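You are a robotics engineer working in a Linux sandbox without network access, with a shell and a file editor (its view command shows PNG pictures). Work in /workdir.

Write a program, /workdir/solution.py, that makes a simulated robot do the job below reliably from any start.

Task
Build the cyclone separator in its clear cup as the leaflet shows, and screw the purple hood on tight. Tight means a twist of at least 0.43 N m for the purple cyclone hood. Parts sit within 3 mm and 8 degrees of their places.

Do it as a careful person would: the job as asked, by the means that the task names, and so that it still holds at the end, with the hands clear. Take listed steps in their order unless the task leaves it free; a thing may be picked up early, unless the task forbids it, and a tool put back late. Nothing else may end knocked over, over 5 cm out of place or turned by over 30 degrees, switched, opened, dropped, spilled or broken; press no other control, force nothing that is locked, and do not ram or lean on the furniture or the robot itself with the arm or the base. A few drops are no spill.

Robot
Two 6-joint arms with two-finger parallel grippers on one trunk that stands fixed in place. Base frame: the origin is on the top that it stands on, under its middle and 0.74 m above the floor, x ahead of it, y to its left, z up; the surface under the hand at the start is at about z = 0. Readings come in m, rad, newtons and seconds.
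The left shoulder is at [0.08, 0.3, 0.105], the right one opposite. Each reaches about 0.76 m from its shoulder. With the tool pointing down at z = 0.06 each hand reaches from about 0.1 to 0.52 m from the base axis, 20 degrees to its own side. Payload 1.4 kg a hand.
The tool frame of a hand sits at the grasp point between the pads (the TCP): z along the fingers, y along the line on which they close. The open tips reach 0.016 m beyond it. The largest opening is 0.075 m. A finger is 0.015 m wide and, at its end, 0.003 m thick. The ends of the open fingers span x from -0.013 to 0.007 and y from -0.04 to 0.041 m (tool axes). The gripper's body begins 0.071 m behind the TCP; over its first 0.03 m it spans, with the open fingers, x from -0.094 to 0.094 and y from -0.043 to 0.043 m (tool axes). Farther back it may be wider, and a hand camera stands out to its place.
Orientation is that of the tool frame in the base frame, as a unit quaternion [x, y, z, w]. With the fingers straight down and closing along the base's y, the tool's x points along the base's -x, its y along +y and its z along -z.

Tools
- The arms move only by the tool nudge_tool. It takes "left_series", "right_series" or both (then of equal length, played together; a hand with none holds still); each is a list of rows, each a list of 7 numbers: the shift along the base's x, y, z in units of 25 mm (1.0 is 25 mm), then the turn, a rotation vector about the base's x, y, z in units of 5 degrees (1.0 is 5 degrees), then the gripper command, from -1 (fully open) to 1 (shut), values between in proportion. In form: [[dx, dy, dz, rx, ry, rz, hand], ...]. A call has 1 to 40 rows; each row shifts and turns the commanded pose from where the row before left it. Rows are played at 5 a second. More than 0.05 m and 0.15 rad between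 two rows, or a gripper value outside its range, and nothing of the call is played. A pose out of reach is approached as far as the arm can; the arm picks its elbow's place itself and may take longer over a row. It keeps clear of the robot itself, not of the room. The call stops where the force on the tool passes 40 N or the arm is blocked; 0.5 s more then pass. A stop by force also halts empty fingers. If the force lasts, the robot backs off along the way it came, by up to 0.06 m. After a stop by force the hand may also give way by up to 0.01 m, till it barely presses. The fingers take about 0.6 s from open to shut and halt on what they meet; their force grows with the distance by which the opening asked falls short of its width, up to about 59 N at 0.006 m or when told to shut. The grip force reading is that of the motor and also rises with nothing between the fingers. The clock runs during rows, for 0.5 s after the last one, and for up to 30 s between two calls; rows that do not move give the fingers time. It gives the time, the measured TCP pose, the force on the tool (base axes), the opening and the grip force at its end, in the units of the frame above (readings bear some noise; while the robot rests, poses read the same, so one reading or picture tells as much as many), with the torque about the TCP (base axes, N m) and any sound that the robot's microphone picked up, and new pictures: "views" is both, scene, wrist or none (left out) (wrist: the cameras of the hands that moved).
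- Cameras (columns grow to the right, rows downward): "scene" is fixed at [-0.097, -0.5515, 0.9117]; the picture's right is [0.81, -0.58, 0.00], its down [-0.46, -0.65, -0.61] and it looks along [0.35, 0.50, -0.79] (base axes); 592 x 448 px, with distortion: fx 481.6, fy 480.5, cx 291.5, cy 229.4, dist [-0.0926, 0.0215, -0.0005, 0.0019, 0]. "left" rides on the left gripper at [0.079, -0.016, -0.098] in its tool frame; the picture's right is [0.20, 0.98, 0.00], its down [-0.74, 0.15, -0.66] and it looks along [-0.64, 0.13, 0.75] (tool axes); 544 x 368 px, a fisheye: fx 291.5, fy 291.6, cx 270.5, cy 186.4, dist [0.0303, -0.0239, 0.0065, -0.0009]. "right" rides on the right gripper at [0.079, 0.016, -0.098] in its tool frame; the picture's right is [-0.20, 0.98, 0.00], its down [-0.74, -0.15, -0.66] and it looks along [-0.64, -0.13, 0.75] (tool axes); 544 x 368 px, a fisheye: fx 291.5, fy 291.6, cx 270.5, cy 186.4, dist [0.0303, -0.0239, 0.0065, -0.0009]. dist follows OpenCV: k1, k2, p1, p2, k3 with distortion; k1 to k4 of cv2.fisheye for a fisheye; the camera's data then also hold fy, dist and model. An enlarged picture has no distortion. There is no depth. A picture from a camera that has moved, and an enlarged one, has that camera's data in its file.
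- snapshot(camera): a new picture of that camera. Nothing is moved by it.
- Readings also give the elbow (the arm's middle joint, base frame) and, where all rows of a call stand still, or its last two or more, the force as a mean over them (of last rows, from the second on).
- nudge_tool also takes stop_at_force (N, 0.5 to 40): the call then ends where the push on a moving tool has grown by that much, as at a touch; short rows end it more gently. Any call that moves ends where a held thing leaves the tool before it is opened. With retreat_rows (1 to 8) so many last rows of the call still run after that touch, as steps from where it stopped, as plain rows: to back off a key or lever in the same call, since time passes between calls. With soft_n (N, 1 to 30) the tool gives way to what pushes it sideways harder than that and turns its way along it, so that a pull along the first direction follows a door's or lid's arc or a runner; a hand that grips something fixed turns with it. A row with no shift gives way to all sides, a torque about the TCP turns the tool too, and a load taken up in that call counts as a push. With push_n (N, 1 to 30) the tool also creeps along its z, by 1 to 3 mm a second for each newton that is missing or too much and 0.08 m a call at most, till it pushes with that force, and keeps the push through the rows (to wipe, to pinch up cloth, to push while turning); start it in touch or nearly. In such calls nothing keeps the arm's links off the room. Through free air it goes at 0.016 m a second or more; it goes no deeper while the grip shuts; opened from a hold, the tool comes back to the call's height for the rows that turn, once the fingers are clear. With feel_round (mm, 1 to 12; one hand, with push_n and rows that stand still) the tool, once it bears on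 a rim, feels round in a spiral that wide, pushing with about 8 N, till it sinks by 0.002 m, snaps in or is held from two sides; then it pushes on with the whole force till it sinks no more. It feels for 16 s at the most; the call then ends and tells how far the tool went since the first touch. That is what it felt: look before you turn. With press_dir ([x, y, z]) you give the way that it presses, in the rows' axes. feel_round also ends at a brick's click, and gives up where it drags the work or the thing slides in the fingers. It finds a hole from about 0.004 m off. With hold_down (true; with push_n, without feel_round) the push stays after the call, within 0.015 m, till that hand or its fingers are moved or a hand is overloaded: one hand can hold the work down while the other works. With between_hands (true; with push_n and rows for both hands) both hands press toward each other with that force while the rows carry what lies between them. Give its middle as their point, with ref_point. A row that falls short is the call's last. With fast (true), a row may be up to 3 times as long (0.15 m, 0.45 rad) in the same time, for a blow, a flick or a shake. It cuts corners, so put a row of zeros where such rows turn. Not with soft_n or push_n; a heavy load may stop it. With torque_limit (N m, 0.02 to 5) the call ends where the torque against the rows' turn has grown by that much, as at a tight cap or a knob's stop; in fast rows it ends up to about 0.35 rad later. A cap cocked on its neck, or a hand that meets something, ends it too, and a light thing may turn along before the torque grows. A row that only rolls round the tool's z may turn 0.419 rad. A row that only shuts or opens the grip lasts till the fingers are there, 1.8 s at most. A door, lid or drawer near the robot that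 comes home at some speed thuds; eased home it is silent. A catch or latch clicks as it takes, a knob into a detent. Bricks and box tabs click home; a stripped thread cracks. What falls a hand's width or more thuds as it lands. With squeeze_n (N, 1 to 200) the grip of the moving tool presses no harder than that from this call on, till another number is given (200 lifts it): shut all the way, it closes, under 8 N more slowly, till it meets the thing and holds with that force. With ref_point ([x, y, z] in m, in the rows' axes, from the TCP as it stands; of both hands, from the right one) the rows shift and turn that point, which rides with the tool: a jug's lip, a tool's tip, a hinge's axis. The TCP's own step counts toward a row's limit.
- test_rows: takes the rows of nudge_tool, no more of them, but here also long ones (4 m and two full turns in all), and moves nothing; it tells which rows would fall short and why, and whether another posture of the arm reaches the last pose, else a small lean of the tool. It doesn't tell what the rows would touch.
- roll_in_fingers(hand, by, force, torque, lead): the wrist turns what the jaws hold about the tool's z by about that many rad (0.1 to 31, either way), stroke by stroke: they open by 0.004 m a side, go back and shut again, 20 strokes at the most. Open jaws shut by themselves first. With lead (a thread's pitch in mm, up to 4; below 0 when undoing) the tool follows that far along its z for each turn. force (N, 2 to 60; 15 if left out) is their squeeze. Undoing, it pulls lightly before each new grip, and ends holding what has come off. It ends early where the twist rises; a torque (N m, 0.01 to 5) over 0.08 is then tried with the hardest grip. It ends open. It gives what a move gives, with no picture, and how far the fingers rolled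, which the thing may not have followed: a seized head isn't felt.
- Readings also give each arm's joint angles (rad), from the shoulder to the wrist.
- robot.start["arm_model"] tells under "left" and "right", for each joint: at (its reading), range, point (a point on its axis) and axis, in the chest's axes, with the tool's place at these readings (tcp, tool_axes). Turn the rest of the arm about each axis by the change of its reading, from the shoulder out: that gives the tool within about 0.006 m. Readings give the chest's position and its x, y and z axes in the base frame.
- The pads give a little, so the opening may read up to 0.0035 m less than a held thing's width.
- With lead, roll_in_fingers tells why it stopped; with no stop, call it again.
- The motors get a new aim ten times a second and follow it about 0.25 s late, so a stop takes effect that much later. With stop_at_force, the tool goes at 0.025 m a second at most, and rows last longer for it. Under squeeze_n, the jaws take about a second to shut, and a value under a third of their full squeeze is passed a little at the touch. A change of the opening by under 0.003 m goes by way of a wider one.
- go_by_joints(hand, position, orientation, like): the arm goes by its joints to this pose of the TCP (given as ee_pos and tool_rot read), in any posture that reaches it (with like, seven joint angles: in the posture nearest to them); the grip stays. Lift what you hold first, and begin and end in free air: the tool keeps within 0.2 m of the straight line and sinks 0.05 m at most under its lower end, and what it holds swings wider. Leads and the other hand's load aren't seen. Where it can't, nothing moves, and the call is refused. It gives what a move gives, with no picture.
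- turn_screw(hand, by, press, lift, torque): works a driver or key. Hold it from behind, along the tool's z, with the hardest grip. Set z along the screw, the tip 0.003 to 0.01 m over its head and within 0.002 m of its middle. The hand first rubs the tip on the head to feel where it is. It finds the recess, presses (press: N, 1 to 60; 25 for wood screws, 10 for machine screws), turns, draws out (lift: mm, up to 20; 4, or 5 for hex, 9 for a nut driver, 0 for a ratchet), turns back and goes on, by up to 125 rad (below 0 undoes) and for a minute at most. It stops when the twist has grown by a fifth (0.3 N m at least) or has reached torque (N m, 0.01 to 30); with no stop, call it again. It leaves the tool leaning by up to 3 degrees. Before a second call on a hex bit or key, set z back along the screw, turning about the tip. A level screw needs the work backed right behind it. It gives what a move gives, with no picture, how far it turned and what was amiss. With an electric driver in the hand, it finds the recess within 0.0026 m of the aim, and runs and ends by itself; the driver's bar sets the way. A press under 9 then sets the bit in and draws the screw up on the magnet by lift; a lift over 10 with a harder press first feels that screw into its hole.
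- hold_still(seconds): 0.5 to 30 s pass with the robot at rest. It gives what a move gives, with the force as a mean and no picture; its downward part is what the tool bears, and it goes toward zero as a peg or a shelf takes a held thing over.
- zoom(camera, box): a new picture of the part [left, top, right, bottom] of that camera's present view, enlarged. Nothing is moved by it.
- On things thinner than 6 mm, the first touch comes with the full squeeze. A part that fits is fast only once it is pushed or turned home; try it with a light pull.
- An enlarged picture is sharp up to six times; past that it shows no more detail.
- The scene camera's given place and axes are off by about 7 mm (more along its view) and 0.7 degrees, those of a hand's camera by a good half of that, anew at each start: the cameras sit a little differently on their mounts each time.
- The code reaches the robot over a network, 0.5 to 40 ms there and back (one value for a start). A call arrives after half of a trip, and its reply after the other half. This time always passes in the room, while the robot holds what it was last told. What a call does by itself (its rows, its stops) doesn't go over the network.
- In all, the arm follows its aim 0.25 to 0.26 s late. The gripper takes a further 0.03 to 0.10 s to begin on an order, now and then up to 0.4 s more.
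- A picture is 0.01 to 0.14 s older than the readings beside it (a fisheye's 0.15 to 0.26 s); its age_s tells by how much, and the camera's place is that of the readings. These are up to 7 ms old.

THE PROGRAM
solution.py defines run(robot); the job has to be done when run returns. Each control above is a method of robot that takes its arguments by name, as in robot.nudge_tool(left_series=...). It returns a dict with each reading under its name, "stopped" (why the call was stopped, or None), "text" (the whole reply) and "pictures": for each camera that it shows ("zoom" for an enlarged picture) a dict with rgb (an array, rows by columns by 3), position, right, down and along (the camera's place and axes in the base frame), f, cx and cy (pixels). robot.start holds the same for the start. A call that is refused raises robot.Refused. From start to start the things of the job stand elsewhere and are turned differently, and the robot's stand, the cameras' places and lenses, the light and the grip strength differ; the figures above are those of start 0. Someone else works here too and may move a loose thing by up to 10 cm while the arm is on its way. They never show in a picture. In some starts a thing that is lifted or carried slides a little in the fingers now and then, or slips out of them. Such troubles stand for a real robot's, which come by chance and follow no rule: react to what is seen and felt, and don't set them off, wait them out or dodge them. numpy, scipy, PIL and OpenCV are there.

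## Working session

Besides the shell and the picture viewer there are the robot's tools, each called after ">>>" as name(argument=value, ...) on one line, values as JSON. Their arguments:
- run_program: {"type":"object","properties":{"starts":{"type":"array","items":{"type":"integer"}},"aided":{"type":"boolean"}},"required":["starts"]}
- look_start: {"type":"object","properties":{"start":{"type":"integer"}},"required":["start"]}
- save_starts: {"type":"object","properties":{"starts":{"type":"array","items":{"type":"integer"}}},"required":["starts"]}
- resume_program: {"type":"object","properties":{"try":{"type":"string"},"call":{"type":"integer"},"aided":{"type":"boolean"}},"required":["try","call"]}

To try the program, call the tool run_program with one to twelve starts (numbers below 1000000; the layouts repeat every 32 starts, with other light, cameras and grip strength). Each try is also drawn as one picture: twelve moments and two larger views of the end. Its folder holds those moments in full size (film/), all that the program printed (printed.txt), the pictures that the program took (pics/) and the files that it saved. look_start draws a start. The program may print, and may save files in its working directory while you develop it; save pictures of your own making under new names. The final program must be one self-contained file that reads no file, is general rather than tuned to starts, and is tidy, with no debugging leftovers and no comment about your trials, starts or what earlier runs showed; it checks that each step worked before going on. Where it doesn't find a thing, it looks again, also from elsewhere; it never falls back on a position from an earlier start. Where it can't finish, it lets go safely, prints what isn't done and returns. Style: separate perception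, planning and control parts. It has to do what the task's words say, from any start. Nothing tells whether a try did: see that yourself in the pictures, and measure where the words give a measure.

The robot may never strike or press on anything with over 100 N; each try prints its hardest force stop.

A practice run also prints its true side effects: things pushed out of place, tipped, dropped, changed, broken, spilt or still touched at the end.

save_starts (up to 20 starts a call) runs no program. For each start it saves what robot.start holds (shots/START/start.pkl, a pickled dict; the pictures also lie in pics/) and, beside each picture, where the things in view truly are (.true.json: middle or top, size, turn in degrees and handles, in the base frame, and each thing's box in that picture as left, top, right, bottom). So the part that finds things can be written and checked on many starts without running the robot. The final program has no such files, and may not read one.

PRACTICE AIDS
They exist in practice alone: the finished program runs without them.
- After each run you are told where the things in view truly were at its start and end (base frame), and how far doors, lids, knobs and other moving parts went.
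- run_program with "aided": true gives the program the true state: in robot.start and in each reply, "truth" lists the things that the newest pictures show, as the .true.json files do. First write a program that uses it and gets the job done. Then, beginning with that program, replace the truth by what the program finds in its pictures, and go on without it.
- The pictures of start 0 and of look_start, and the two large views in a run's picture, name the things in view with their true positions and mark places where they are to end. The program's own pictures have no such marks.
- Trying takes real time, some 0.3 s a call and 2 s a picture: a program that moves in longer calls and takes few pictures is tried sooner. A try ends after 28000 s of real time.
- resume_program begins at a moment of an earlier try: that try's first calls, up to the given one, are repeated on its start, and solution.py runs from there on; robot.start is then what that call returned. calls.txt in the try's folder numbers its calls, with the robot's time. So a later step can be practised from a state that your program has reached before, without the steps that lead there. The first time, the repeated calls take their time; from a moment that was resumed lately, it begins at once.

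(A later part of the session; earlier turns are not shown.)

```bash
cd /workdir; cat src/g_job.py src/e_control.py
```

```text
# =============================================================================
# The job: building
# =============================================================================

ATTEMPTS = 12           # at each step
REFUSALS = 32           # ways of getting at a part that are tried in one attempt
CREEP = 0.5 * MM        # how far the soft arm stretches while it presses
PRESS = 0.007           # how far the aim goes beyond a seat, to press the part home
STALLED = 0.0045        # a part that stays this much higher than its aim has caught on something
WIGGLE = np.vstack([circle(2 * MM, 5, -0.003), (0, 0, -0.003)])
NUDGES = np.array([(0, 0), (0, 0), (1.5, 0), (-1.5, 0), (0, 1.5), (0, -1.5)]) * MM
TIGHT_TWIST = 0.58      # N m over the twist of free running; 0.43 is asked for
THREAD_STIFFNESS = 0.028 / DEG
LEAST_TURN, MOST_TURN = 270 * DEG, 1000 * DEG


class Screwing:
    """Turns the hood on its thread, stroke by stroke, and keeps count."""

    def __init__(self, hood):
        self.hood, self.turned, self.moments = hood, 0.0, []

    @property
    def lacking(self):
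        """How much twist is still to come; the readings include the joints' friction."""
        if not self.moments:
            return TIGHT_TWIST
        return TIGHT_TWIST + np.clip(np.median(self.moments[:12]), 0, 0.3) - self.moments[-1]

    def tools(self, grips):
        """Tool poses for grips on the hood, at the height that it has now come down to."""
        return shift(z=-THREAD_LEAD * self.turned) @ shift(*place(self.hood.pose)) @ grips

    def tighten(self, arm, stroke):
        """Clockwise strokes till the twist says that the hood is tight."""
        while self.lacking > 0.03:
            if self.turned > MOST_TURN:
                raise Trouble("it does not get tight")
            arm.grip(self.hood)
            angle, end = 0.0, STROKE_STEP * (len(stroke) - 1)
            while self.lacking > 0.03 and angle < end - DEG:
                step = min(np.clip(self.lacking / THREAD_STIFFNESS, 3 * DEG, 20 * DEG), end - angle)
                way = self.tools(rz(-angle - step * np.r_[0.5, 1]) @ stroke[0])
                arm.straight(shift(z=-PRESS) @ way, TRAVEL, touching=True)
                if not arm.holds(HOOD):
                    raise Trouble("the fingers have slipped off")
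                angle, self.turned = angle + step, self.turned + step
                self.moments.append(arm.read("moment")[2])
            arm.let_go(openings(HOOD)[0])
            if self.lacking > 0.03:
                arm.straight(self.tools(stroke[::-4]), TRAVEL)

    def undo(self, arm, stroke):
        """Strokes the other way, till the hood is off its thread."""
        for _ in range(int(self.turned / (STROKE_STEP * (len(stroke) - 1)) + 1.5)):
            arm.straight(self.tools(stroke[::4]), TRAVEL)
            arm.grip(self.hood)
            self.turned = max(0, self.turned - STROKE_STEP * (len(stroke) - 1))
            arm.straight(self.tools(stroke[::-4]), CARRY, touching=True)
            arm.let_go(openings(HOOD)[0])


class Job:
    def __init__(self, robot):
        link = Link(robot)
        self.arms = {name: Arm(link, name) for name in SIDE}
        self.bench = Bench()
        self.mover = Mover(self.arms, self.bench)
        self.eyes = Eyes(link, self.arms, self.bench)
        self.scout = Scout(self.arms, self.bench, self.eyes, self.mover)
        self.screwing, self.tight = None, False

    def run(self):
        """Takes the leaflet's steps in their order; one that fails is tried again."""
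        self.mover.rise()
        self.scout.survey()
        attempts = Counter()
        while not self.tight:
            to_do = self.bench.to_do
            kind = to_do[0] if to_do else HOOD
            attempts[len(to_do)] += 1
            if attempts[len(to_do)] == 1:
                for arm in self.arms.values():
                    arm.setbacks.clear()
            if attempts[len(to_do)] > ATTEMPTS:
                raise Trouble(f"too many attempts with the {kind.name} have failed")
            try:
                self.build_in(kind) if to_do else self.screw_tight()
            except MISHAPS as trouble:
                print(f"The {kind.name}: {trouble}.")
                self.recover()

    def build_in(self, kind):
        """Makes one move with a part of this kind: into its seat, or to a stopover."""
        built = len(self.bench.assembly)
        self.scout.update(kind)
        if len(self.bench.assembly) > built:
            return
        arm, move = self.go_for(kind)
        try:
            self.pick(arm, move)
            self.put(arm, move.spot)
        except MISHAPS:
            arm.setbacks.append(arm.goal)
            raise

    def go_for(self, kind):
        """Chooses a move that the robot accepts, and brings the hand before the part."""
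        things = self.bench.loose(kind)
        if not things:
            raise Trouble("it was not found")
        things = [thing for thing in things if self.bench.over_cup(thing)] or things
        planner = MovePlanner(self.mover.spaces())
        for _ in range(REFUSALS):
            thing, seat = planner.match(things, self.bench.seats(kind))
            move = planner.first_move(thing, seat, self.bench.stopovers(thing, thing.pose))
            arm = self.arms[move.hand]
            if move.cost == np.inf:
                break
            if self.mover.approach(arm, move.tool @ BACK_OFF, move.tool, openings(kind)[0]):
                return arm, move
        raise Trouble("neither hand can get at it")

    def pick(self, arm, move):
        self.scout.confirm(arm, move.thing)
        way = [move.tool @ shift(z=-0.035), move.tool]
        if not arm.accepts(arm.corners_through([arm.tool, *way])):
            raise OutOfReach(f"the {arm.name} arm cannot reach it")
        arm.straight(way, APPROACH)
        arm.settle(move.tool, PAD, 1.8 * MM)
        arm.grip(move.thing)
        height = lift_height(self.mover.space(arm), move.thing, move.thing.pose)
        arm.straight([shift(z=height) @ arm.tool], APPROACH)
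        self.scout.check_grip(arm)

    def carry(self, arm, spot):
        """Brings the held part over the spot, turned as suits the arm best."""
        thing, space = arm.load.thing, self.mover.space(arm)
        options = rz(np.arange(0, 2 * np.pi - DEG, spot.period or 3 * DEG)) @ inv(arm.load.pose)
        costs = place_cost(space, thing, spot, options)
        for _ in range(REFUSALS // 4 if np.isfinite(costs.min()) else 0):
            grip = options[(costs + space.aversion(spot.pose @ options)).argmin()]
            over = over_spot(arm.model, thing.kind, spot, grip)
            if self.mover.approach(arm, over, spot.pose @ grip):
                return
        raise Trouble("it cannot be put there as it is held")

    def put(self, arm, spot):
        """Puts the held part at the spot, and looks whether it sits there."""
        thing = arm.load.thing
        self.carry(arm, spot)
        target = spot.pose
        for nudge in NUDGES:
            above = shift(z=spot.entry + LOOK_ABOVE) @ tool_for(arm, target, spot.period)
            arm.straight([above], APPROACH)
            self.scout.check_grip(arm)
            target, _ = self.scout.apparent(arm, spot, arm.held)
            if self.lower(arm, spot, shift(*nudge) @ target):
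                break
        else:
            raise Trouble("it does not go in")
        thing.pose = spot.pose @ inv(target) @ arm.held.pose
        arm.let_go(openings(thing.kind)[1])
        self.mover.back_off(arm)
        self.bench.lose(thing)
        found = self.scout.inspect(arm, thing, spot)
        if not found or found.fixed != spot.final:
            raise Trouble("it is not seen to sit right")
        self.bench.things.append(found)

    def lower(self, arm, spot, target):
        """Lowers the held part onto the target; whether it went all the way."""
        tool = tool_for(arm, target, spot.period)
        out = (place(tool) - arm.model.foot) * (1, 1, 0)
        tool = shift(*-CREEP * out / norm(out)) @ tool
        poised = shift(z=spot.entry + 0.003) @ tool
        arm.straight([poised], INSERT)
        arm.settle(poised, place(arm.load.pose), 1.2 * MM)
        first = max(spot.entry - 0.009, -PRESS)
        for height in np.linspace(first, -PRESS, int(np.ceil((first + PRESS) / 0.02)) + 1):
            for way in (shift(z=[height]), shift(*WIGGLE.T) @ shift(z=height)):
                arm.straight(way @ tool, INSERT, touching=True)
                if place(arm.held.pose)[2] - place(target)[2] < max(height, 0) + STALLED:
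                    break
            else:
                return False
        arm.settle(shift(z=-0.002) @ tool, place(arm.load.pose), 1.0 * MM)
        return True

    def screw_tight(self):
        """Screws the hood tight; if it jams on the way, frees it to be put on anew."""
        screwing = self.screwing = self.screwing or Screwing(self.bench.assembly[-1])
        hand, stroke = screwing_stroke(self.mover.spaces(), screwing.hood)
        if hand is None:
            raise Trouble("neither hand can turn it")
        arm, start = self.arms[hand], screwing.tools(stroke[0])
        if not self.mover.approach(arm, start @ BACK_OFF, start, openings(HOOD)[0]):
            raise Trouble(f"the {hand} arm cannot reach it")
        arm.straight([start], APPROACH)
        screwing.tighten(arm, stroke)
        if screwing.turned < LEAST_TURN:
            screwing.undo(arm, stroke)
            screwing.hood.fixed, self.screwing = False, None
            raise Trouble("it jams before it is down")
        self.tight = True
        self.mover.back_off(arm)

    def recover(self):
        """After a trouble: puts down what is still held, and draws the hand back."""
        arm = self.mover.active
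        if not arm:
            return
        thing = arm.load and arm.load.thing
        if thing and not thing.fixed:
            for spot in [*self.bench.stopovers(thing, arm.held.pose), Spot(thing.pose)]:
                with suppress(*MISHAPS):
                    if arm.holds(thing.kind):
                        return self.put(arm, spot)
            if arm.load:
                thing.pose = arm.held.pose
                self.bench.lose(thing)
        with suppress(*MISHAPS):
            arm.let_go(min(max(arm.opening, arm.width + 0.011), FULL_OPENING))
            self.mover.back_off(arm)


def run(robot):
    job = Job(robot)
    try:
        job.run()
    except MISHAPS as trouble:
        parts = [f"the {kind.name}" for kind in dict.fromkeys(job.bench.to_do)]
        print(f"Stopped: {trouble}. Not done: {', '.join([*parts, 'screwing the hood tight'])}.")
    try:
        if job.mover.active:
            job.mover.park(job.mover.active)
    except MISHAPS as trouble:
        print(f"The hand could not be parked: {trouble}.")


# =============================================================================
# Control: one arm
# =============================================================================

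FRICTION_LAG = np.array([0.3, 0.75, 0.5, 0.45, 0.3, 0.3]) * DEG
BACKLASH = np.array([0.175, 0, 0, 0, 0, 0]) * DEG
TRAVEL, CARRY, APPROACH, INSERT = 0.2, 0.15, 0.06, 0.03     # metres a second
ROW_UNITS = np.repeat([25 * MM, 5 * DEG], 3)
MOST_ROWS = 40
EACH = np.arange(6)


class Link:
    """The robot and its latest readings."""

    def __init__(self, robot):
        self.robot, self.readings = robot, dict(robot.start)

    def call(self, control, **arguments):
        try:
            reply = getattr(self.robot, control)(**arguments)
        except self.robot.Refused as refusal:
            raise Trouble(f"{control} was refused: {refusal}") from None
        self.readings.update(reply)
        return reply


class Arm:
    """Moves one arm through joint angles, making up for the lag of its soft joints."""

    def __init__(self, link, name):
        self.link, self.name, self.side = link, name, SIDE[name]
        self.aim = self.readout
        self.trend = np.zeros(6, int)                       # the way each joint last turned
        self.lags = np.outer((0, 1, -1), FRICTION_LAG)      # one row for each trend
        self.opening, self.load = FULL_OPENING, None
        self.goal, self.setbacks = None, []                 # tool poses: at work, and failed at
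        self.home, self.parking = self.readout, parkings(self.side)[0]
        camera = reported_pose(link.readings["pictures"][name])
        tool = shift(*self.read("ee_pos"))
        tool[:3, :3] = Rotation.from_quat(self.read("tool_rot")).as_matrix()
        self.calibration = Calibration(ArmModel(self.side, inv(tool) @ camera))

    def read(self, what):
        return np.array(self.link.readings[f"{self.name}_{what}"])

    @property
    def readout(self):
        return np.delete(self.read("joint angles"), 2)

    @property
    def joints(self):
        return self.readout - self.trend * BACKLASH

    @property
    def model(self):
        return self.calibration.model

    @property
    def tool(self):
        return self.model.tool(self.joints)

    @property
    def width(self):
        return float(self.read("gripper_width"))

    @property
    def held(self):
        """The part in the fingers, where it now is."""
        return self.load.thing.at(self.tool @ self.load.pose)

    def series(self, aims):
        poses = forward(self.side, np.vstack([self.aim, aims]))
        fingers = np.full(len(aims), 1 - 2 * self.opening / FULL_OPENING)
        rows = np.c_[gap(poses[1:], poses[:-1]) / ROW_UNITS, fingers]
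        return {f"{self.name}_series": rows.tolist()}

    def accepts(self, corners):
        """Whether the robot itself would let the arm move through these joint angles."""
        aims = self.aims_along(corners, TRAVEL)[0]
        aims = aims[::-(len(aims) // MOST_ROWS + 1)][::-1]
        return "every row is in reach" in self.link.call("test_rows", **self.series(aims))["text"]

    def corners_through(self, tools):
        """Joint angles along the straight lines between the tool poses."""
        corners = self.model.solve(np.vstack([line(a, b)[1:] for a, b in zip(tools, tools[1:])]))
        if joint_room(corners).min() < -0.01:
            raise OutOfReach(f"the {self.name} arm cannot reach that far")
        return corners

    def play(self, aims, **options):
        aims = np.vstack([self.aim, aims])
        parts = (efforts(self.model, aims) / 0.044).astype(int) + 1
        aims = np.vstack([np.linspace(a, b, n + 1)[1:] for a, b, n in zip(aims, aims[1:], parts)])
        for first in range(0, len(aims), MOST_ROWS):
            batch = aims[first:first + MOST_ROWS]
            stopped = self.link.call("nudge_tool", **self.series(batch), **options)["stopped"]
            self.aim = self.readout if stopped else batch[-1]
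            if stopped:
                raise Trouble(f"the {self.name} arm was stopped: {stopped}")

    def reset_aim(self):
        """Makes the robot's commanded pose the present one, from which rows then count."""
        aim = self.readout
        tool = forward(self.side, aim)
        self.link.call("go_by_joints", hand=self.name, position=place(tool).tolist(),
                       orientation=Rotation.from_matrix(tool[:3, :3]).as_quat().tolist(),
                       like=self.read("joint angles").tolist())
        self.aim = aim

    def aims_along(self, corners, speed):
        """Aims that run ahead of each joint that has to turn; the last trend; which ones turn."""
        reached, trend = self.joints, self.trend
        aim = self.readout + np.clip(self.aim - self.readout, self.lags[-1], self.lags[1])
        aims, driven = [], np.zeros(6, bool)
        for joints in timed(self.model, np.vstack([reached, corners]), speed)[1:]:
            ahead = joints - reached
            turns = (np.abs(ahead) > 0.1 * DEG) | (driven & (ahead * trend > 0))
            trend = np.where(turns, np.sign(ahead), trend).astype(int)
            reached, driven = np.where(turns, joints, reached), driven | turns
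            aim = np.where(turns, joints + trend * BACKLASH + self.lags[trend, EACH], aim)
            aims.append(aim)
        return aims, trend, driven

    def follow(self, corners, speed, touching=False):
        """Moves through the joint angles; in free air it checks the result and learns the lags."""
        aims, self.trend, driven = self.aims_along(corners, speed)
        self.play(aims + aims[-1:] * (speed > INSERT))
        if touching:
            return
        if efforts(self.model, np.array([self.joints, corners[-1]]))[0] > 0.024:
            self.reset_aim()
            raise Trouble(f"the {self.name} arm fell short")
        surprise = np.clip(self.aim - self.readout - self.lags[self.trend, EACH], -DEG, DEG)
        self.lags[self.trend, EACH] += 0.5 * driven * surprise
        self.lags[-self.trend, EACH] += 0.2 * driven * surprise

    def straight(self, tools, speed, touching=False):
        """Moves the tool in straight lines through the poses."""
        self.follow(self.corners_through([self.tool, *tools]), speed, touching)

    def settle(self, tool, point, tolerance):
        """Corrects the tool till a point on it is within the tolerance, seen from above."""
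        for _ in range(3):
            if norm((apply(self.tool, point[None]) - apply(tool, point[None]))[0, :2]) < tolerance:
                break
            self.straight([tool], INSERT)

    def set_fingers(self, opening, **options):
        self.opening = opening
        self.play([self.aim] * 3, **options)

    def holds(self, kind):
        return self.opening == 0 and abs(self.width / MM - kind.width) < kind.slack

    def grip(self, thing):
        self.set_fingers(0.0, squeeze_n=thing.kind.squeeze)
        if not self.holds(thing.kind):
            raise Trouble(f"the fingers closed to {self.width / MM:.0f} mm")
        pose = inv(self.tool) @ thing.pose
        across = np.cross((0, 1, 0), pose[:3, 2])       # the pads turn its axis square to them
        squaring = np.r_[0, 0, 0, across / norm(across) * np.arcsin(pose[1, 2])]
        self.load = Load(thing, twist(squaring, PAD) @ pose)

    def let_go(self, opening):
        """Stops pressing, then opens the fingers."""
        self.play([self.readout])
        self.load = None
        self.set_fingers(opening)


# =============================================================================
# Control: the hands' ways over the bench
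# =============================================================================

TALLEST_PART = 0.11


class Mover:
    """Brings one hand at a time from posture to posture, while the other is parked."""

    def __init__(self, arms, bench):
        self.arms, self.bench, self.active = arms, bench, None

    def space(self, arm, high=False):
        """What the arm has to avoid; high also keeps it above parts that are not known."""
        other, = (other for other in self.arms.values() if other is not arm)
        return Space(arm.model, self.bench.obstacles, arm_balls(other.model, other.parking),
                     TALLEST_PART if high else 0.0, arm.setbacks)

    def spaces(self):
        return {name: self.space(arm) for name, arm in self.arms.items() if arm.calibration.done}

    def rise(self):
        """Lifts both hands from where they start, and parks them."""
        for arm in self.arms.values():
            up = shift(z=0.015) @ arm.tool
            leaning = shift(*place(up)[:2], 0.2) @ pointing(0, 25 * DEG)
            arm.follow(arm.model.solve(np.array([up, leaning])), CARRY, touching=True)
            arm.reset_aim()
            self.park(arm)

    def travel(self, arm, end, opening=None, then=None):
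        """Moves the arm to the joint angles, provided that it can then go on to a tool pose."""
        if joint_room(end) < 0:
            raise OutOfReach(f"the {arm.name} arm cannot reach that far")
        if self.active not in (None, arm):
            self.park(self.active)
        if opening not in (None, arm.opening):
            arm.set_fingers(opening)
        width = max(arm.opening, arm.width)
        space = self.space(arm, high=bool(self.bench.missing()))
        if space.clearance(np.array([arm.joints, end]), width, arm.load).min() < TIGHT:
            space = self.space(arm)
        onward = [] if then is None else arm.corners_through([arm.model.tool(end), then])
        for way in routes(space, arm.joints, end, width, arm.load):
            if arm.accepts([*way[1:], *onward]):
                self.active = arm
                arm.follow(way[1:], CARRY if arm.load else TRAVEL)
                return
        raise OutOfReach(f"no free way was found for the {arm.name} arm")

    def approach(self, arm, near, goal, opening=None):
        """Travels to a tool pose near the goal; if the arm cannot, it shuns that goal from now."""
        arm.goal = goal
        try:
            self.travel(arm, arm.model.solve(near), opening, then=goal)
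        except OutOfReach:
            arm.setbacks += [goal, goal]
            return False
        return True

    def park(self, arm):
        if np.abs(arm.joints - arm.parking).max() > 3 * DEG:
            self.travel(arm, arm.parking)
        self.active = None

    def back_off(self, arm):
        """Draws the hand back along its fingers, or else upward, as far as it can."""
        tools = np.array([arm.tool @ BACK_OFF, shift(z=0.045) @ arm.tool, shift(z=0.02) @ arm.tool])
        for tool in tools[joint_room(arm.model.solve(tools)) > 0][:1]:
            arm.straight([tool], APPROACH)
```

```bash
cd /workdir; cat src/f_scouting.py
```

```text
# =============================================================================
# The job: what is known of the bench
# =============================================================================

SEARCH_ORDER = [STAND, HOOD, SKIRT, DISC, CONE, DECK, SHROUD, CARTRIDGE, TUBE]
BEFORE_THE_ROBOT = ((0.3, 0.0), 0.2, 0.5)
CUP_RADIUS = 0.061


def distance_on_table(points, things):
    return np.min([thing.distance(points * (1, 1, 0) + (0, 0, 0.008)) for thing in things], 0)


class Bench:
    """The things that have been found, and the spots where parts may go."""

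    def __init__(self):
        self.things, self.jig = [], None
        self.lost = {}          # by kind, the part that went missing last, as it was then
        self.robot_base = np.eye(4)

    @property
    def surroundings(self):
        fixtures = [Thing(MAST, self.robot_base)]
        fixtures += [Thing(ARM_FOOT, self.robot_base @ shift(*BASE * (1, side, 0)))
                     for side in SIDE.values()]
        if self.jig:
            fixtures += [Thing(zone, self.jig.pose) for zone in (LEAFLET_ZONE, NEIGHBOUR_ZONES)]
        return fixtures

    @property
    def known(self):
        return self.things + self.surroundings

    @property
    def obstacles(self):
        return self.known + self.sought

    @property
    def sought(self):
        """The lost parts that have not been found again."""
        return [self.lost[kind] for kind in self.missing() if kind in self.lost]

    @property
    def region(self):
        """The centre and half sizes of the area in which parts may lie."""
        return (0.3, place(self.jig.pose)[1]), 0.32, 0.46

    @property
    def assembly(self):
        """The jig and the parts that are built in, from the bottom up."""
        return [thing for thing in self.things if thing.fixed]

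    @property
    def to_do(self):
        return BUILD_ORDER[len(self.assembly[1:]):]

    def loose(self, kind):
        return [thing for thing in self.things if thing.kind is kind and not thing.fixed]

    def but(self, thing):
        return [other for other in self.things if other is not thing]

    def over_cup(self, thing):
        return norm((thing.middle - place(self.jig.pose))[:2]) < CUP_RADIUS

    def missing(self):
        """How many of each kind have not been found."""
        lacking = {kind: max(1, BUILD_ORDER.count(kind)) - sum(t.kind is kind for t in self.things)
                   for kind in SEARCH_ORDER}
        return {kind: count for kind, count in lacking.items() if count > 0}

    def lose(self, thing):
        self.things, self.lost[thing.kind] = self.but(thing), thing

    def hiding_places(self):
        """Points at which the missing things may be, and how likely each is."""
        table = table_points(*self.region, 0.025) + (0, 0, 0.02)
        table = table[distance_on_table(table, self.known) > 0.005]
        points, weights = [table], [np.full(len(table), 1 / len(table))]
        top = self.assembly[-1].hull[:, 2].max()
        for last in self.sought:
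            near = np.exp(-(norm((table - last.middle)[:, :2], axis=1) / 0.12) ** 2) + 1e-9
            points += [table, circle(HOLE_CIRCLE, 8, top + 0.005) + place(self.jig.pose)]
            weights += [3 * near / near.sum(), np.full(8, 2 if self.over_cup(last) else 0.1)]
        return np.vstack(points), np.concatenate(weights)

    def seats(self, kind):
        """The places in the assembly that are open to a part of this kind."""
        decks = [thing.pose for thing in self.assembly if thing.kind is DECK]
        yaw = heading(decks[0]) if decks else heading(self.jig.pose) + np.pi / 2
        axis = shift(*place(decks[0] if kind is CONE else self.jig.pose)[:2], kind.seat * MM)
        holes = circle(HOLE_CIRCLE, 6) if kind is CONE else np.zeros((1, 3))
        taken = [place(thing.pose) for thing in self.assembly if thing.kind is kind]
        return [Spot(pose, (kind.entry - kind.seat) * MM, (kind.clear - kind.seat) * MM, True,
                     kind.period) for pose in axis @ rz(yaw) @ shift(*holes.T)
                if all(norm(place(pose) - other) > 0.015 for other in taken)]

    def stopovers(self, thing, pose):
        """Spots near the pose where the part may be put down, to be gripped anew."""
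        kind = thing.kind
        points = table_points((0.32, place(self.jig.pose)[1]), 0.2, 0.36, 0.04)
        room = distance_on_table(points, self.but(thing) + self.surroundings)
        points = points[room > kind.shape.size + 0.025]
        points = points[np.argsort(norm(points - place(pose), axis=1))]
        spots = [Spot(shift(*point)) for point in points[::len(points) // 12 + 1]]
        if kind is CONE:
            spots = [Spot(stand.pose @ shift(x * MM, y * MM, 0.010), 0.030, 0.048)
                     for stand in self.loose(STAND) for x, y, _, _ in STAND_HOLES]
            spots = [spot for spot in spots if all(
                norm(place(spot.pose) - place(cone.pose)) > 0.015 for cone in self.loose(CONE))]
        if kind.lying and tilt(pose) > 45 * DEG:
            spots += [Spot(lying) for point in points[:32:8]
                      for lying in resting_poses(kind, point, True)[::3]]
        return spots


# =============================================================================
# The job: taking pictures
# =============================================================================

class Eyes:
    """Takes pictures, and knows where their cameras were and what the robot covers."""

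    def __init__(self, link, arms, bench):
        self.link, self.arms, self.bench = link, arms, bench
        self.first_pictures = link.readings["pictures"]
        self.scene_pose = reported_pose(self.first_pictures["scene"])
        self.table_tints = {camera: [] for camera in self.first_pictures}
        self.scene_helps = True

    def pose(self, camera):
        arm = self.arms.get(camera)
        return arm.model.camera(arm.joints) if arm else self.scene_pose

    def view(self, camera, picture):
        covers = [moved_balls(self.bench.robot_base, balls) for balls in MAST_COVERS]
        for name, arm in self.arms.items():
            margin = 0.008 if name != camera else 0.004 if arm.calibration.tcp is None else 0.0005
            groups = arm_covers(arm.model, arm.joints, arm.width, margin)
            covers += groups[:-1] if name == camera else groups
        view = View(picture, self.pose(camera), covers)
        view.table_tint = np.median(self.table_tints[camera] or [TABLE_TINT], 0)
        return view

    def wide(self, camera):
        view = self.view(camera, self.link.call("snapshot", camera=camera)["pictures"][camera])
        tint = view.measure_table(table_points(*BEFORE_THE_ROBOT, 0.012), self.bench.things)
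        if tint is not None:
            self.table_tints[camera].append(tint)
            view.table_tint = np.median(self.table_tints[camera], 0)
        return view

    def zoom(self, camera, box):
        return self.view(camera, self.link.call("zoom", camera=camera, box=box)["pictures"]["zoom"])

    def close(self, camera, points):
        """An enlarged view of the points."""
        lens = Lens(self.first_pictures[camera])
        return self.zoom(camera, lens.box_round(apply(inv(self.pose(camera)), points), 75))

    def tiles(self, region):
        """Enlarged views of the scene camera that together show the region."""
        whole = self.scene_past([])
        points = table_points(*region, 0.02) + (0, 0, 0.025)
        pixels = whole.project(points[whole.shows(points)])
        if not len(pixels) or not self.scene_helps:
            return []
        picture = np.array([whole.lens.width, whole.lens.height])
        size = picture * np.clip(whole.scale(points.mean(0)) / 1000, 1 / 6, 1)
        low = np.minimum(pixels.min(0) - 0.05 * size, picture - size).clip(0)
        high = np.minimum(pixels.max(0) - 0.95 * size, picture - size).clip(low)
        counts = np.ceil((high - low) / (0.9 * size)).astype(int) + 1
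        corners = np.c_[tuple(grid(*map(np.linspace, low, high, counts)))]
        return [self.zoom("scene", [int(value) for value in (*corner, *(corner + size))])
                for corner in corners
                if (np.abs(pixels - corner - size / 2) < 0.45 * size).all(1).sum() > 10]

    def scene_past(self, covers):
        """What the scene camera would show past these groups of balls."""
        return View(self.first_pictures["scene"], self.scene_pose, covers)

    def would_show(self, arm, postures, points):
        """Which points the hand camera would show well, from each posture."""
        covers = arm_covers(arm.model, arm.joints, FULL_OPENING, 0.006)[4:-1]
        now = View(self.first_pictures[arm.name], self.pose(arm.name), covers)
        alike = apply(now.pose @ inv(arm.model.camera(postures)), points)
        return (now.shows(alike) & now.lens.inside(now.project(alike), 25)
                & (now.scale(alike) > 1.1 * DETAIL))


# =============================================================================
# The job: finding the things and keeping track of them
# =============================================================================

class Scout:
    """Looks for things with all three cameras, and checks on them as the work goes on."""

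    def __init__(self, arms, bench, eyes, mover):
        self.arms, self.bench, self.eyes, self.mover = arms, bench, eyes, mover

    def survey(self):
        self.bench.jig = self.jig_from_above() or self.jig_from_the_hands()
        self.bench.things = [self.bench.jig]
        views = self.eyes.tiles(self.bench.region)
        for arm in sorted(self.arms.values(),
                          key=lambda arm: -norm(arm.model.foot - self.bench.jig.middle)):
            views += self.calibrate(arm)
        ready = [arm for arm in self.arms.values() if arm.calibration.done]
        if not ready:
            raise Trouble("no hand camera could make out the jig")
        drift = [place(arm.model.tool(arm.home) - forward(arm.side, arm.home)) for arm in ready]
        self.bench.robot_base = shift(*np.mean(drift, 0)[:2])
        self.search(views)

    def jig_from_above(self):
        """Finds the jig with the scene camera, whose pose is then counted from it."""
        points = table_points(*BEFORE_THE_ROBOT, 0.02)
        weights = np.ones(len(points))
        for needed in (0.8, 0.65, 0.5):
            weights[self.clear_view(points, weights)] *= 10
            self.eyes.wide("scene")
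            views = self.eyes.tiles(BEFORE_THE_ROBOT)
            for jig in find(views, JIG, 1, BEFORE_THE_ROBOT, [], SURE - 0.1):
                jig = Thing(JIG, levelled(jig.pose), fixed=True)
                view = self.eyes.close("scene", jig.hull)
                pose, fit = measure_camera(view, jig, 0.5, SCENE_CAMERA_DOUBT)
                if fit.support > SURE - 0.1 and view.shows(jig.dabs).mean() >= needed:
                    self.eyes.scene_pose = pose
                    return jig
                weights[norm(points - place(jig.pose), axis=1) < 0.13] *= 10
        return None

    def clear_view(self, points, weights):
        """Parks the arms where they hide least of the weighted points; which ones stay hidden."""
        in_view, hidden = self.eyes.scene_past([]).shows(points), np.zeros(len(points), bool)
        for arm in self.arms.values():
            postures = parkings(arm.side)
            covers = (arm_covers(arm.model, joints, FULL_OPENING, 0.008) for joints in postures)
            covered = in_view & ~np.array([self.eyes.scene_past(c).shows(points) for c in covers])
            best = (covered @ weights / weights.sum() + 0.02 * np.arange(len(postures))).argmin()
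            arm.parking, hidden = postures[best], hidden | covered[best]
            self.mover.park(arm)
        return hidden

    def jig_from_the_hands(self):
        """Finds the jig with a hand camera; the scene camera, which cannot, is then left aside."""
        self.eyes.scene_helps = False
        for arm in self.arms.values():
            for posture in peeks(arm.side):
                self.mover.travel(arm, posture)
                view = self.eyes.wide(arm.name)
                spots = peaks_on_table([view], JIG, BEFORE_THE_ROBOT, [], False)
                for spot in itertools.islice(spots, 6):
                    pose, fit = measure_camera(view, Thing(JIG, shift(*spot)), 9, HAND_CAMERA_DOUBT)
                    if fit.support > SURE:
                        # The camera's place is known better than its aim.
                        there = (shift(*place(view.pose)) @ rz(heading(fit.motion))
                                 @ shift(*spot - place(pose)))
                        return Thing(JIG, levelled(there), fixed=True)
        raise Trouble("the jig with the cup was not found")

    def calibrate(self, arm, wanted=6):
        """Sights the jig from several postures; gives the wide views that were taken."""
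        jig, calibration = self.bench.jig, arm.calibration
        postures = lookouts(self.mover.space(arm, high=True), 6000)
        shown = self.eyes.would_show(arm, postures, jig.dabs).mean(1)
        postures, shown, views = postures[shown > 0.65], shown[shown > 0.65], []
        for _ in range(min(2 * wanted, len(postures))):
            away = norm(place(arm.model.camera(postures)) - jig.middle, axis=1)
            worth = (calibration.gain(postures) + 8 * shown - 10 * away
                     - 0.5 * np.abs(postures - arm.joints).max(1))
            shown[worth.argmax()] = -np.inf
            try:
                self.mover.travel(arm, postures[worth.argmax()], FULL_OPENING)
            except Trouble:
                continue
            views += self.sight_jig(arm)
            if len(views) == wanted:
                break
        if calibration.done:
            calibration.tcp = measure_tcp(views, arm.model.nominal_mount)
            calibration.solve()
        return views

    def sight_jig(self, arm):
        jig, calibration = self.bench.jig, arm.calibration
        wide = self.eyes.wide(arm.name)
        for doubt in sorted({np.clip(3 * calibration.doubt(arm.joints), 2, 9), 9}):
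            pose, fit = measure_camera(wide, jig, doubt, HAND_CAMERA_DOUBT)
            if fit.support > SURE - 0.1:
                close = self.eyes.close(arm.name, apply(wide.pose @ inv(pose), jig.hull))
                close.pose = pose
                wide.pose, fit = measure_camera(close, jig, 0.5, HAND_CAMERA_DOUBT)
                if fit.support > SURE - 0.05:
                    calibration.add(arm.joints, wide.pose, fit.information)
                    return [wide]
        return []

    def search(self, views, looks=8):
        """Finds the missing things, looking with the hands where the views show nothing."""
        bench, arm, seen = self.bench, None, []
        points, weights = bench.hiding_places()
        for look in range(looks + 1):
            seen += views
            self.find_on_table(views, SURE + 0.07)
            for lost in bench.sought if arm else ():
                self.find_off_table(arm, lost, seen)
            if not bench.missing() or not looks:
                return
            if look < looks:
                for view in views:
                    searched = view.unhidden(points, bench.things) & (view.scale(points) > DETAIL)
                    weights[searched & (points[:, 2] < 0.05)] *= 0.2
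                arm, shown = self.look_at(points, weights, seen)
                weights[shown] *= 0.5
                views = [self.eyes.wide(arm.name)]
        self.find_on_table(seen, SURE - 0.1)

    def find_on_table(self, views, least):
        """Adds the missing things that the views show with at least that credibility."""
        bench = self.bench
        for kind, count in bench.missing().items():
            bench.things += find(views, kind, count, bench.region, bench.known, least)

    def find_off_table(self, arm, lost, views):
        """Looks for a lost part in its seats, and on or against other things."""
        bench, kind = self.bench, lost.kind
        for seat in bench.seats(kind) if kind in bench.to_do[:1] else ():
            if views[-1].shows(place(seat.above(seat.entry))):
                found = self.inspect(arm, Thing(kind, seat.pose), seat)
                if found:
                    return bench.things.append(found)
        places = perches(kind, lost.middle, bench.things)
        for middle in itertools.islice(peaks_on_perches(views, kind, places, bench.things), 3):
            if views[-1].shows(middle):
                view = self.eyes.close(arm.name, middle + (kind.shape.size + 0.015) * SIX_WAYS)
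                found = find_fallen(view, kind, middle, bench.things)
                if found:
                    return bench.things.append(found)

    def look_at(self, points, weights, earlier):
        """Brings a hand camera near the weighted points from a new side; the arm and its points."""
        options = []
        for name in self.mover.spaces():
            arm = self.arms[name]
            postures = lookouts(self.mover.space(arm, high=True))
            shown = self.eyes.would_show(arm, postures, points)
            eyes = place(arm.model.camera(postures))
            rays = eyes[:, None] - points
            worth = (shown * rays[..., 2] / (rays ** 2).sum(-1)) @ weights
            for view in earlier:
                worth *= np.minimum(norm(eyes - place(view.pose), axis=1) / 0.2, 1)
            worth *= 1.5 if arm is self.mover.active else 1
            options += [(worth[i], arm, postures[i], shown[i]) for i in np.argsort(-worth)[:6]]
        for _, arm, posture, shown in sorted(options, key=lambda option: -option[0]):
            with suppress(Trouble):
                self.mover.travel(arm, posture, FULL_OPENING)
                return arm, shown
        raise Trouble("neither hand can look round")

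    def follow_moves(self, views, things):
        """Finds those of the things again that someone has moved; whether there were any."""
        bench, moved = self.bench, False
        for thing in (thing for thing in things if not thing.fixed):
            found = find_moved(views, thing, bench.but(thing) + bench.surroundings)
            if found:
                thing.pose, moved = found.pose, True
        return moved

    def update(self, kind):
        """Brings the bench up to date before a part of this kind is fetched."""
        views = self.eyes.tiles(self.bench.region)
        self.follow_moves(views, self.bench.things)
        if self.bench.missing():
            if self.mover.active:
                views.append(self.eyes.wide(self.mover.active.name))
            urgent = kind in self.bench.missing() and (
                kind in self.bench.lost or not self.bench.loose(kind))
            self.search(views, looks=8 if urgent else 0)

    def confirm(self, arm, thing):
        """Measures a part that the hand is about to grip; Trouble if anything has been moved."""
        others, expected = self.bench.but(thing), thing.at(thing.pose)
        if self.follow_moves([self.eyes.wide(arm.name)], others):
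            raise Trouble("something near it has been moved")
        view = self.eyes.close(arm.name, np.vstack([thing.hull + 0.012, thing.hull - 0.012]))
        fit = measure_loose(view, thing, others)
        if fit.support < SURE or has_left([view], thing.at(fit.pose), others):
            self.bench.lose(thing)
            raise Trouble("it is no longer where it was seen")
        thing.pose = fit.pose
        if max(apart(thing, expected), norm(place(thing.pose - expected.pose))) > 0.012:
            raise Trouble("it has been moved")

    def check_grip(self, arm):
        """Measures how the part sits in the fingers."""
        if not arm.holds(arm.load.thing.kind):
            raise Trouble("it has slipped from the fingers")
        view = self.eyes.close(arm.name, arm.held.hull)
        fit = measure_held(view, arm.held, self.bench.but(arm.load.thing), arm.tool)
        if fit.support > SURE - 0.1:
            arm.load.pose = inv(arm.tool) @ fit.pose

    def apparent(self, arm, spot, part):
        """The spot's pose as the hand camera sees it past the part, and the view that shows it."""
        if not spot.final:
            return spot.pose, self.eyes.close(arm.name, part.hull)
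        assembly = self.bench.assembly
        view = self.eyes.close(arm.name, np.vstack([part.hull, *(t.hull for t in assembly[-7:])]))
        loose = [thing for thing in self.bench.but(arm.load and arm.load.thing) if not thing.fixed]
        target = measure_assembly(view, assembly, [part, *loose]).motion @ spot.pose
        # Where the seat does not centre the part, the arm's own reckoning counts as much.
        return line(spot.pose, target, 3)[1] if part.kind.floats else target, view

    def inspect(self, arm, part, spot):
        """Looks for the part at a spot; gives it as it is found there, fixed if it sits well."""
        kind, others = part.kind, self.bench.things
        target, view = self.apparent(arm, spot, part)
        spin = rz(spin_to(spot.pose, part.pose, spot.period))
        fit = measure_seated(view, part.at(target @ spin), others)
        if credibility(view, kind, fit, others) < SURE - 0.05:
            return None
        found, wanted = Thing(kind, spot.pose @ inv(target) @ fit.pose), part.at(spot.pose @ spin)
        miss, (aside, askew) = found.middle - wanted.middle, kind.leeway
        if (spot.final and norm(miss[:2]) < aside * MM and miss[2] < 3.5 * MM
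                and tilt(found.pose) < askew * DEG):
            pose = wanted.pose if kind is CONE else levelled(found.pose, place(spot.pose)[2])
            return Thing(kind, pose, fixed=True)
        return found
```

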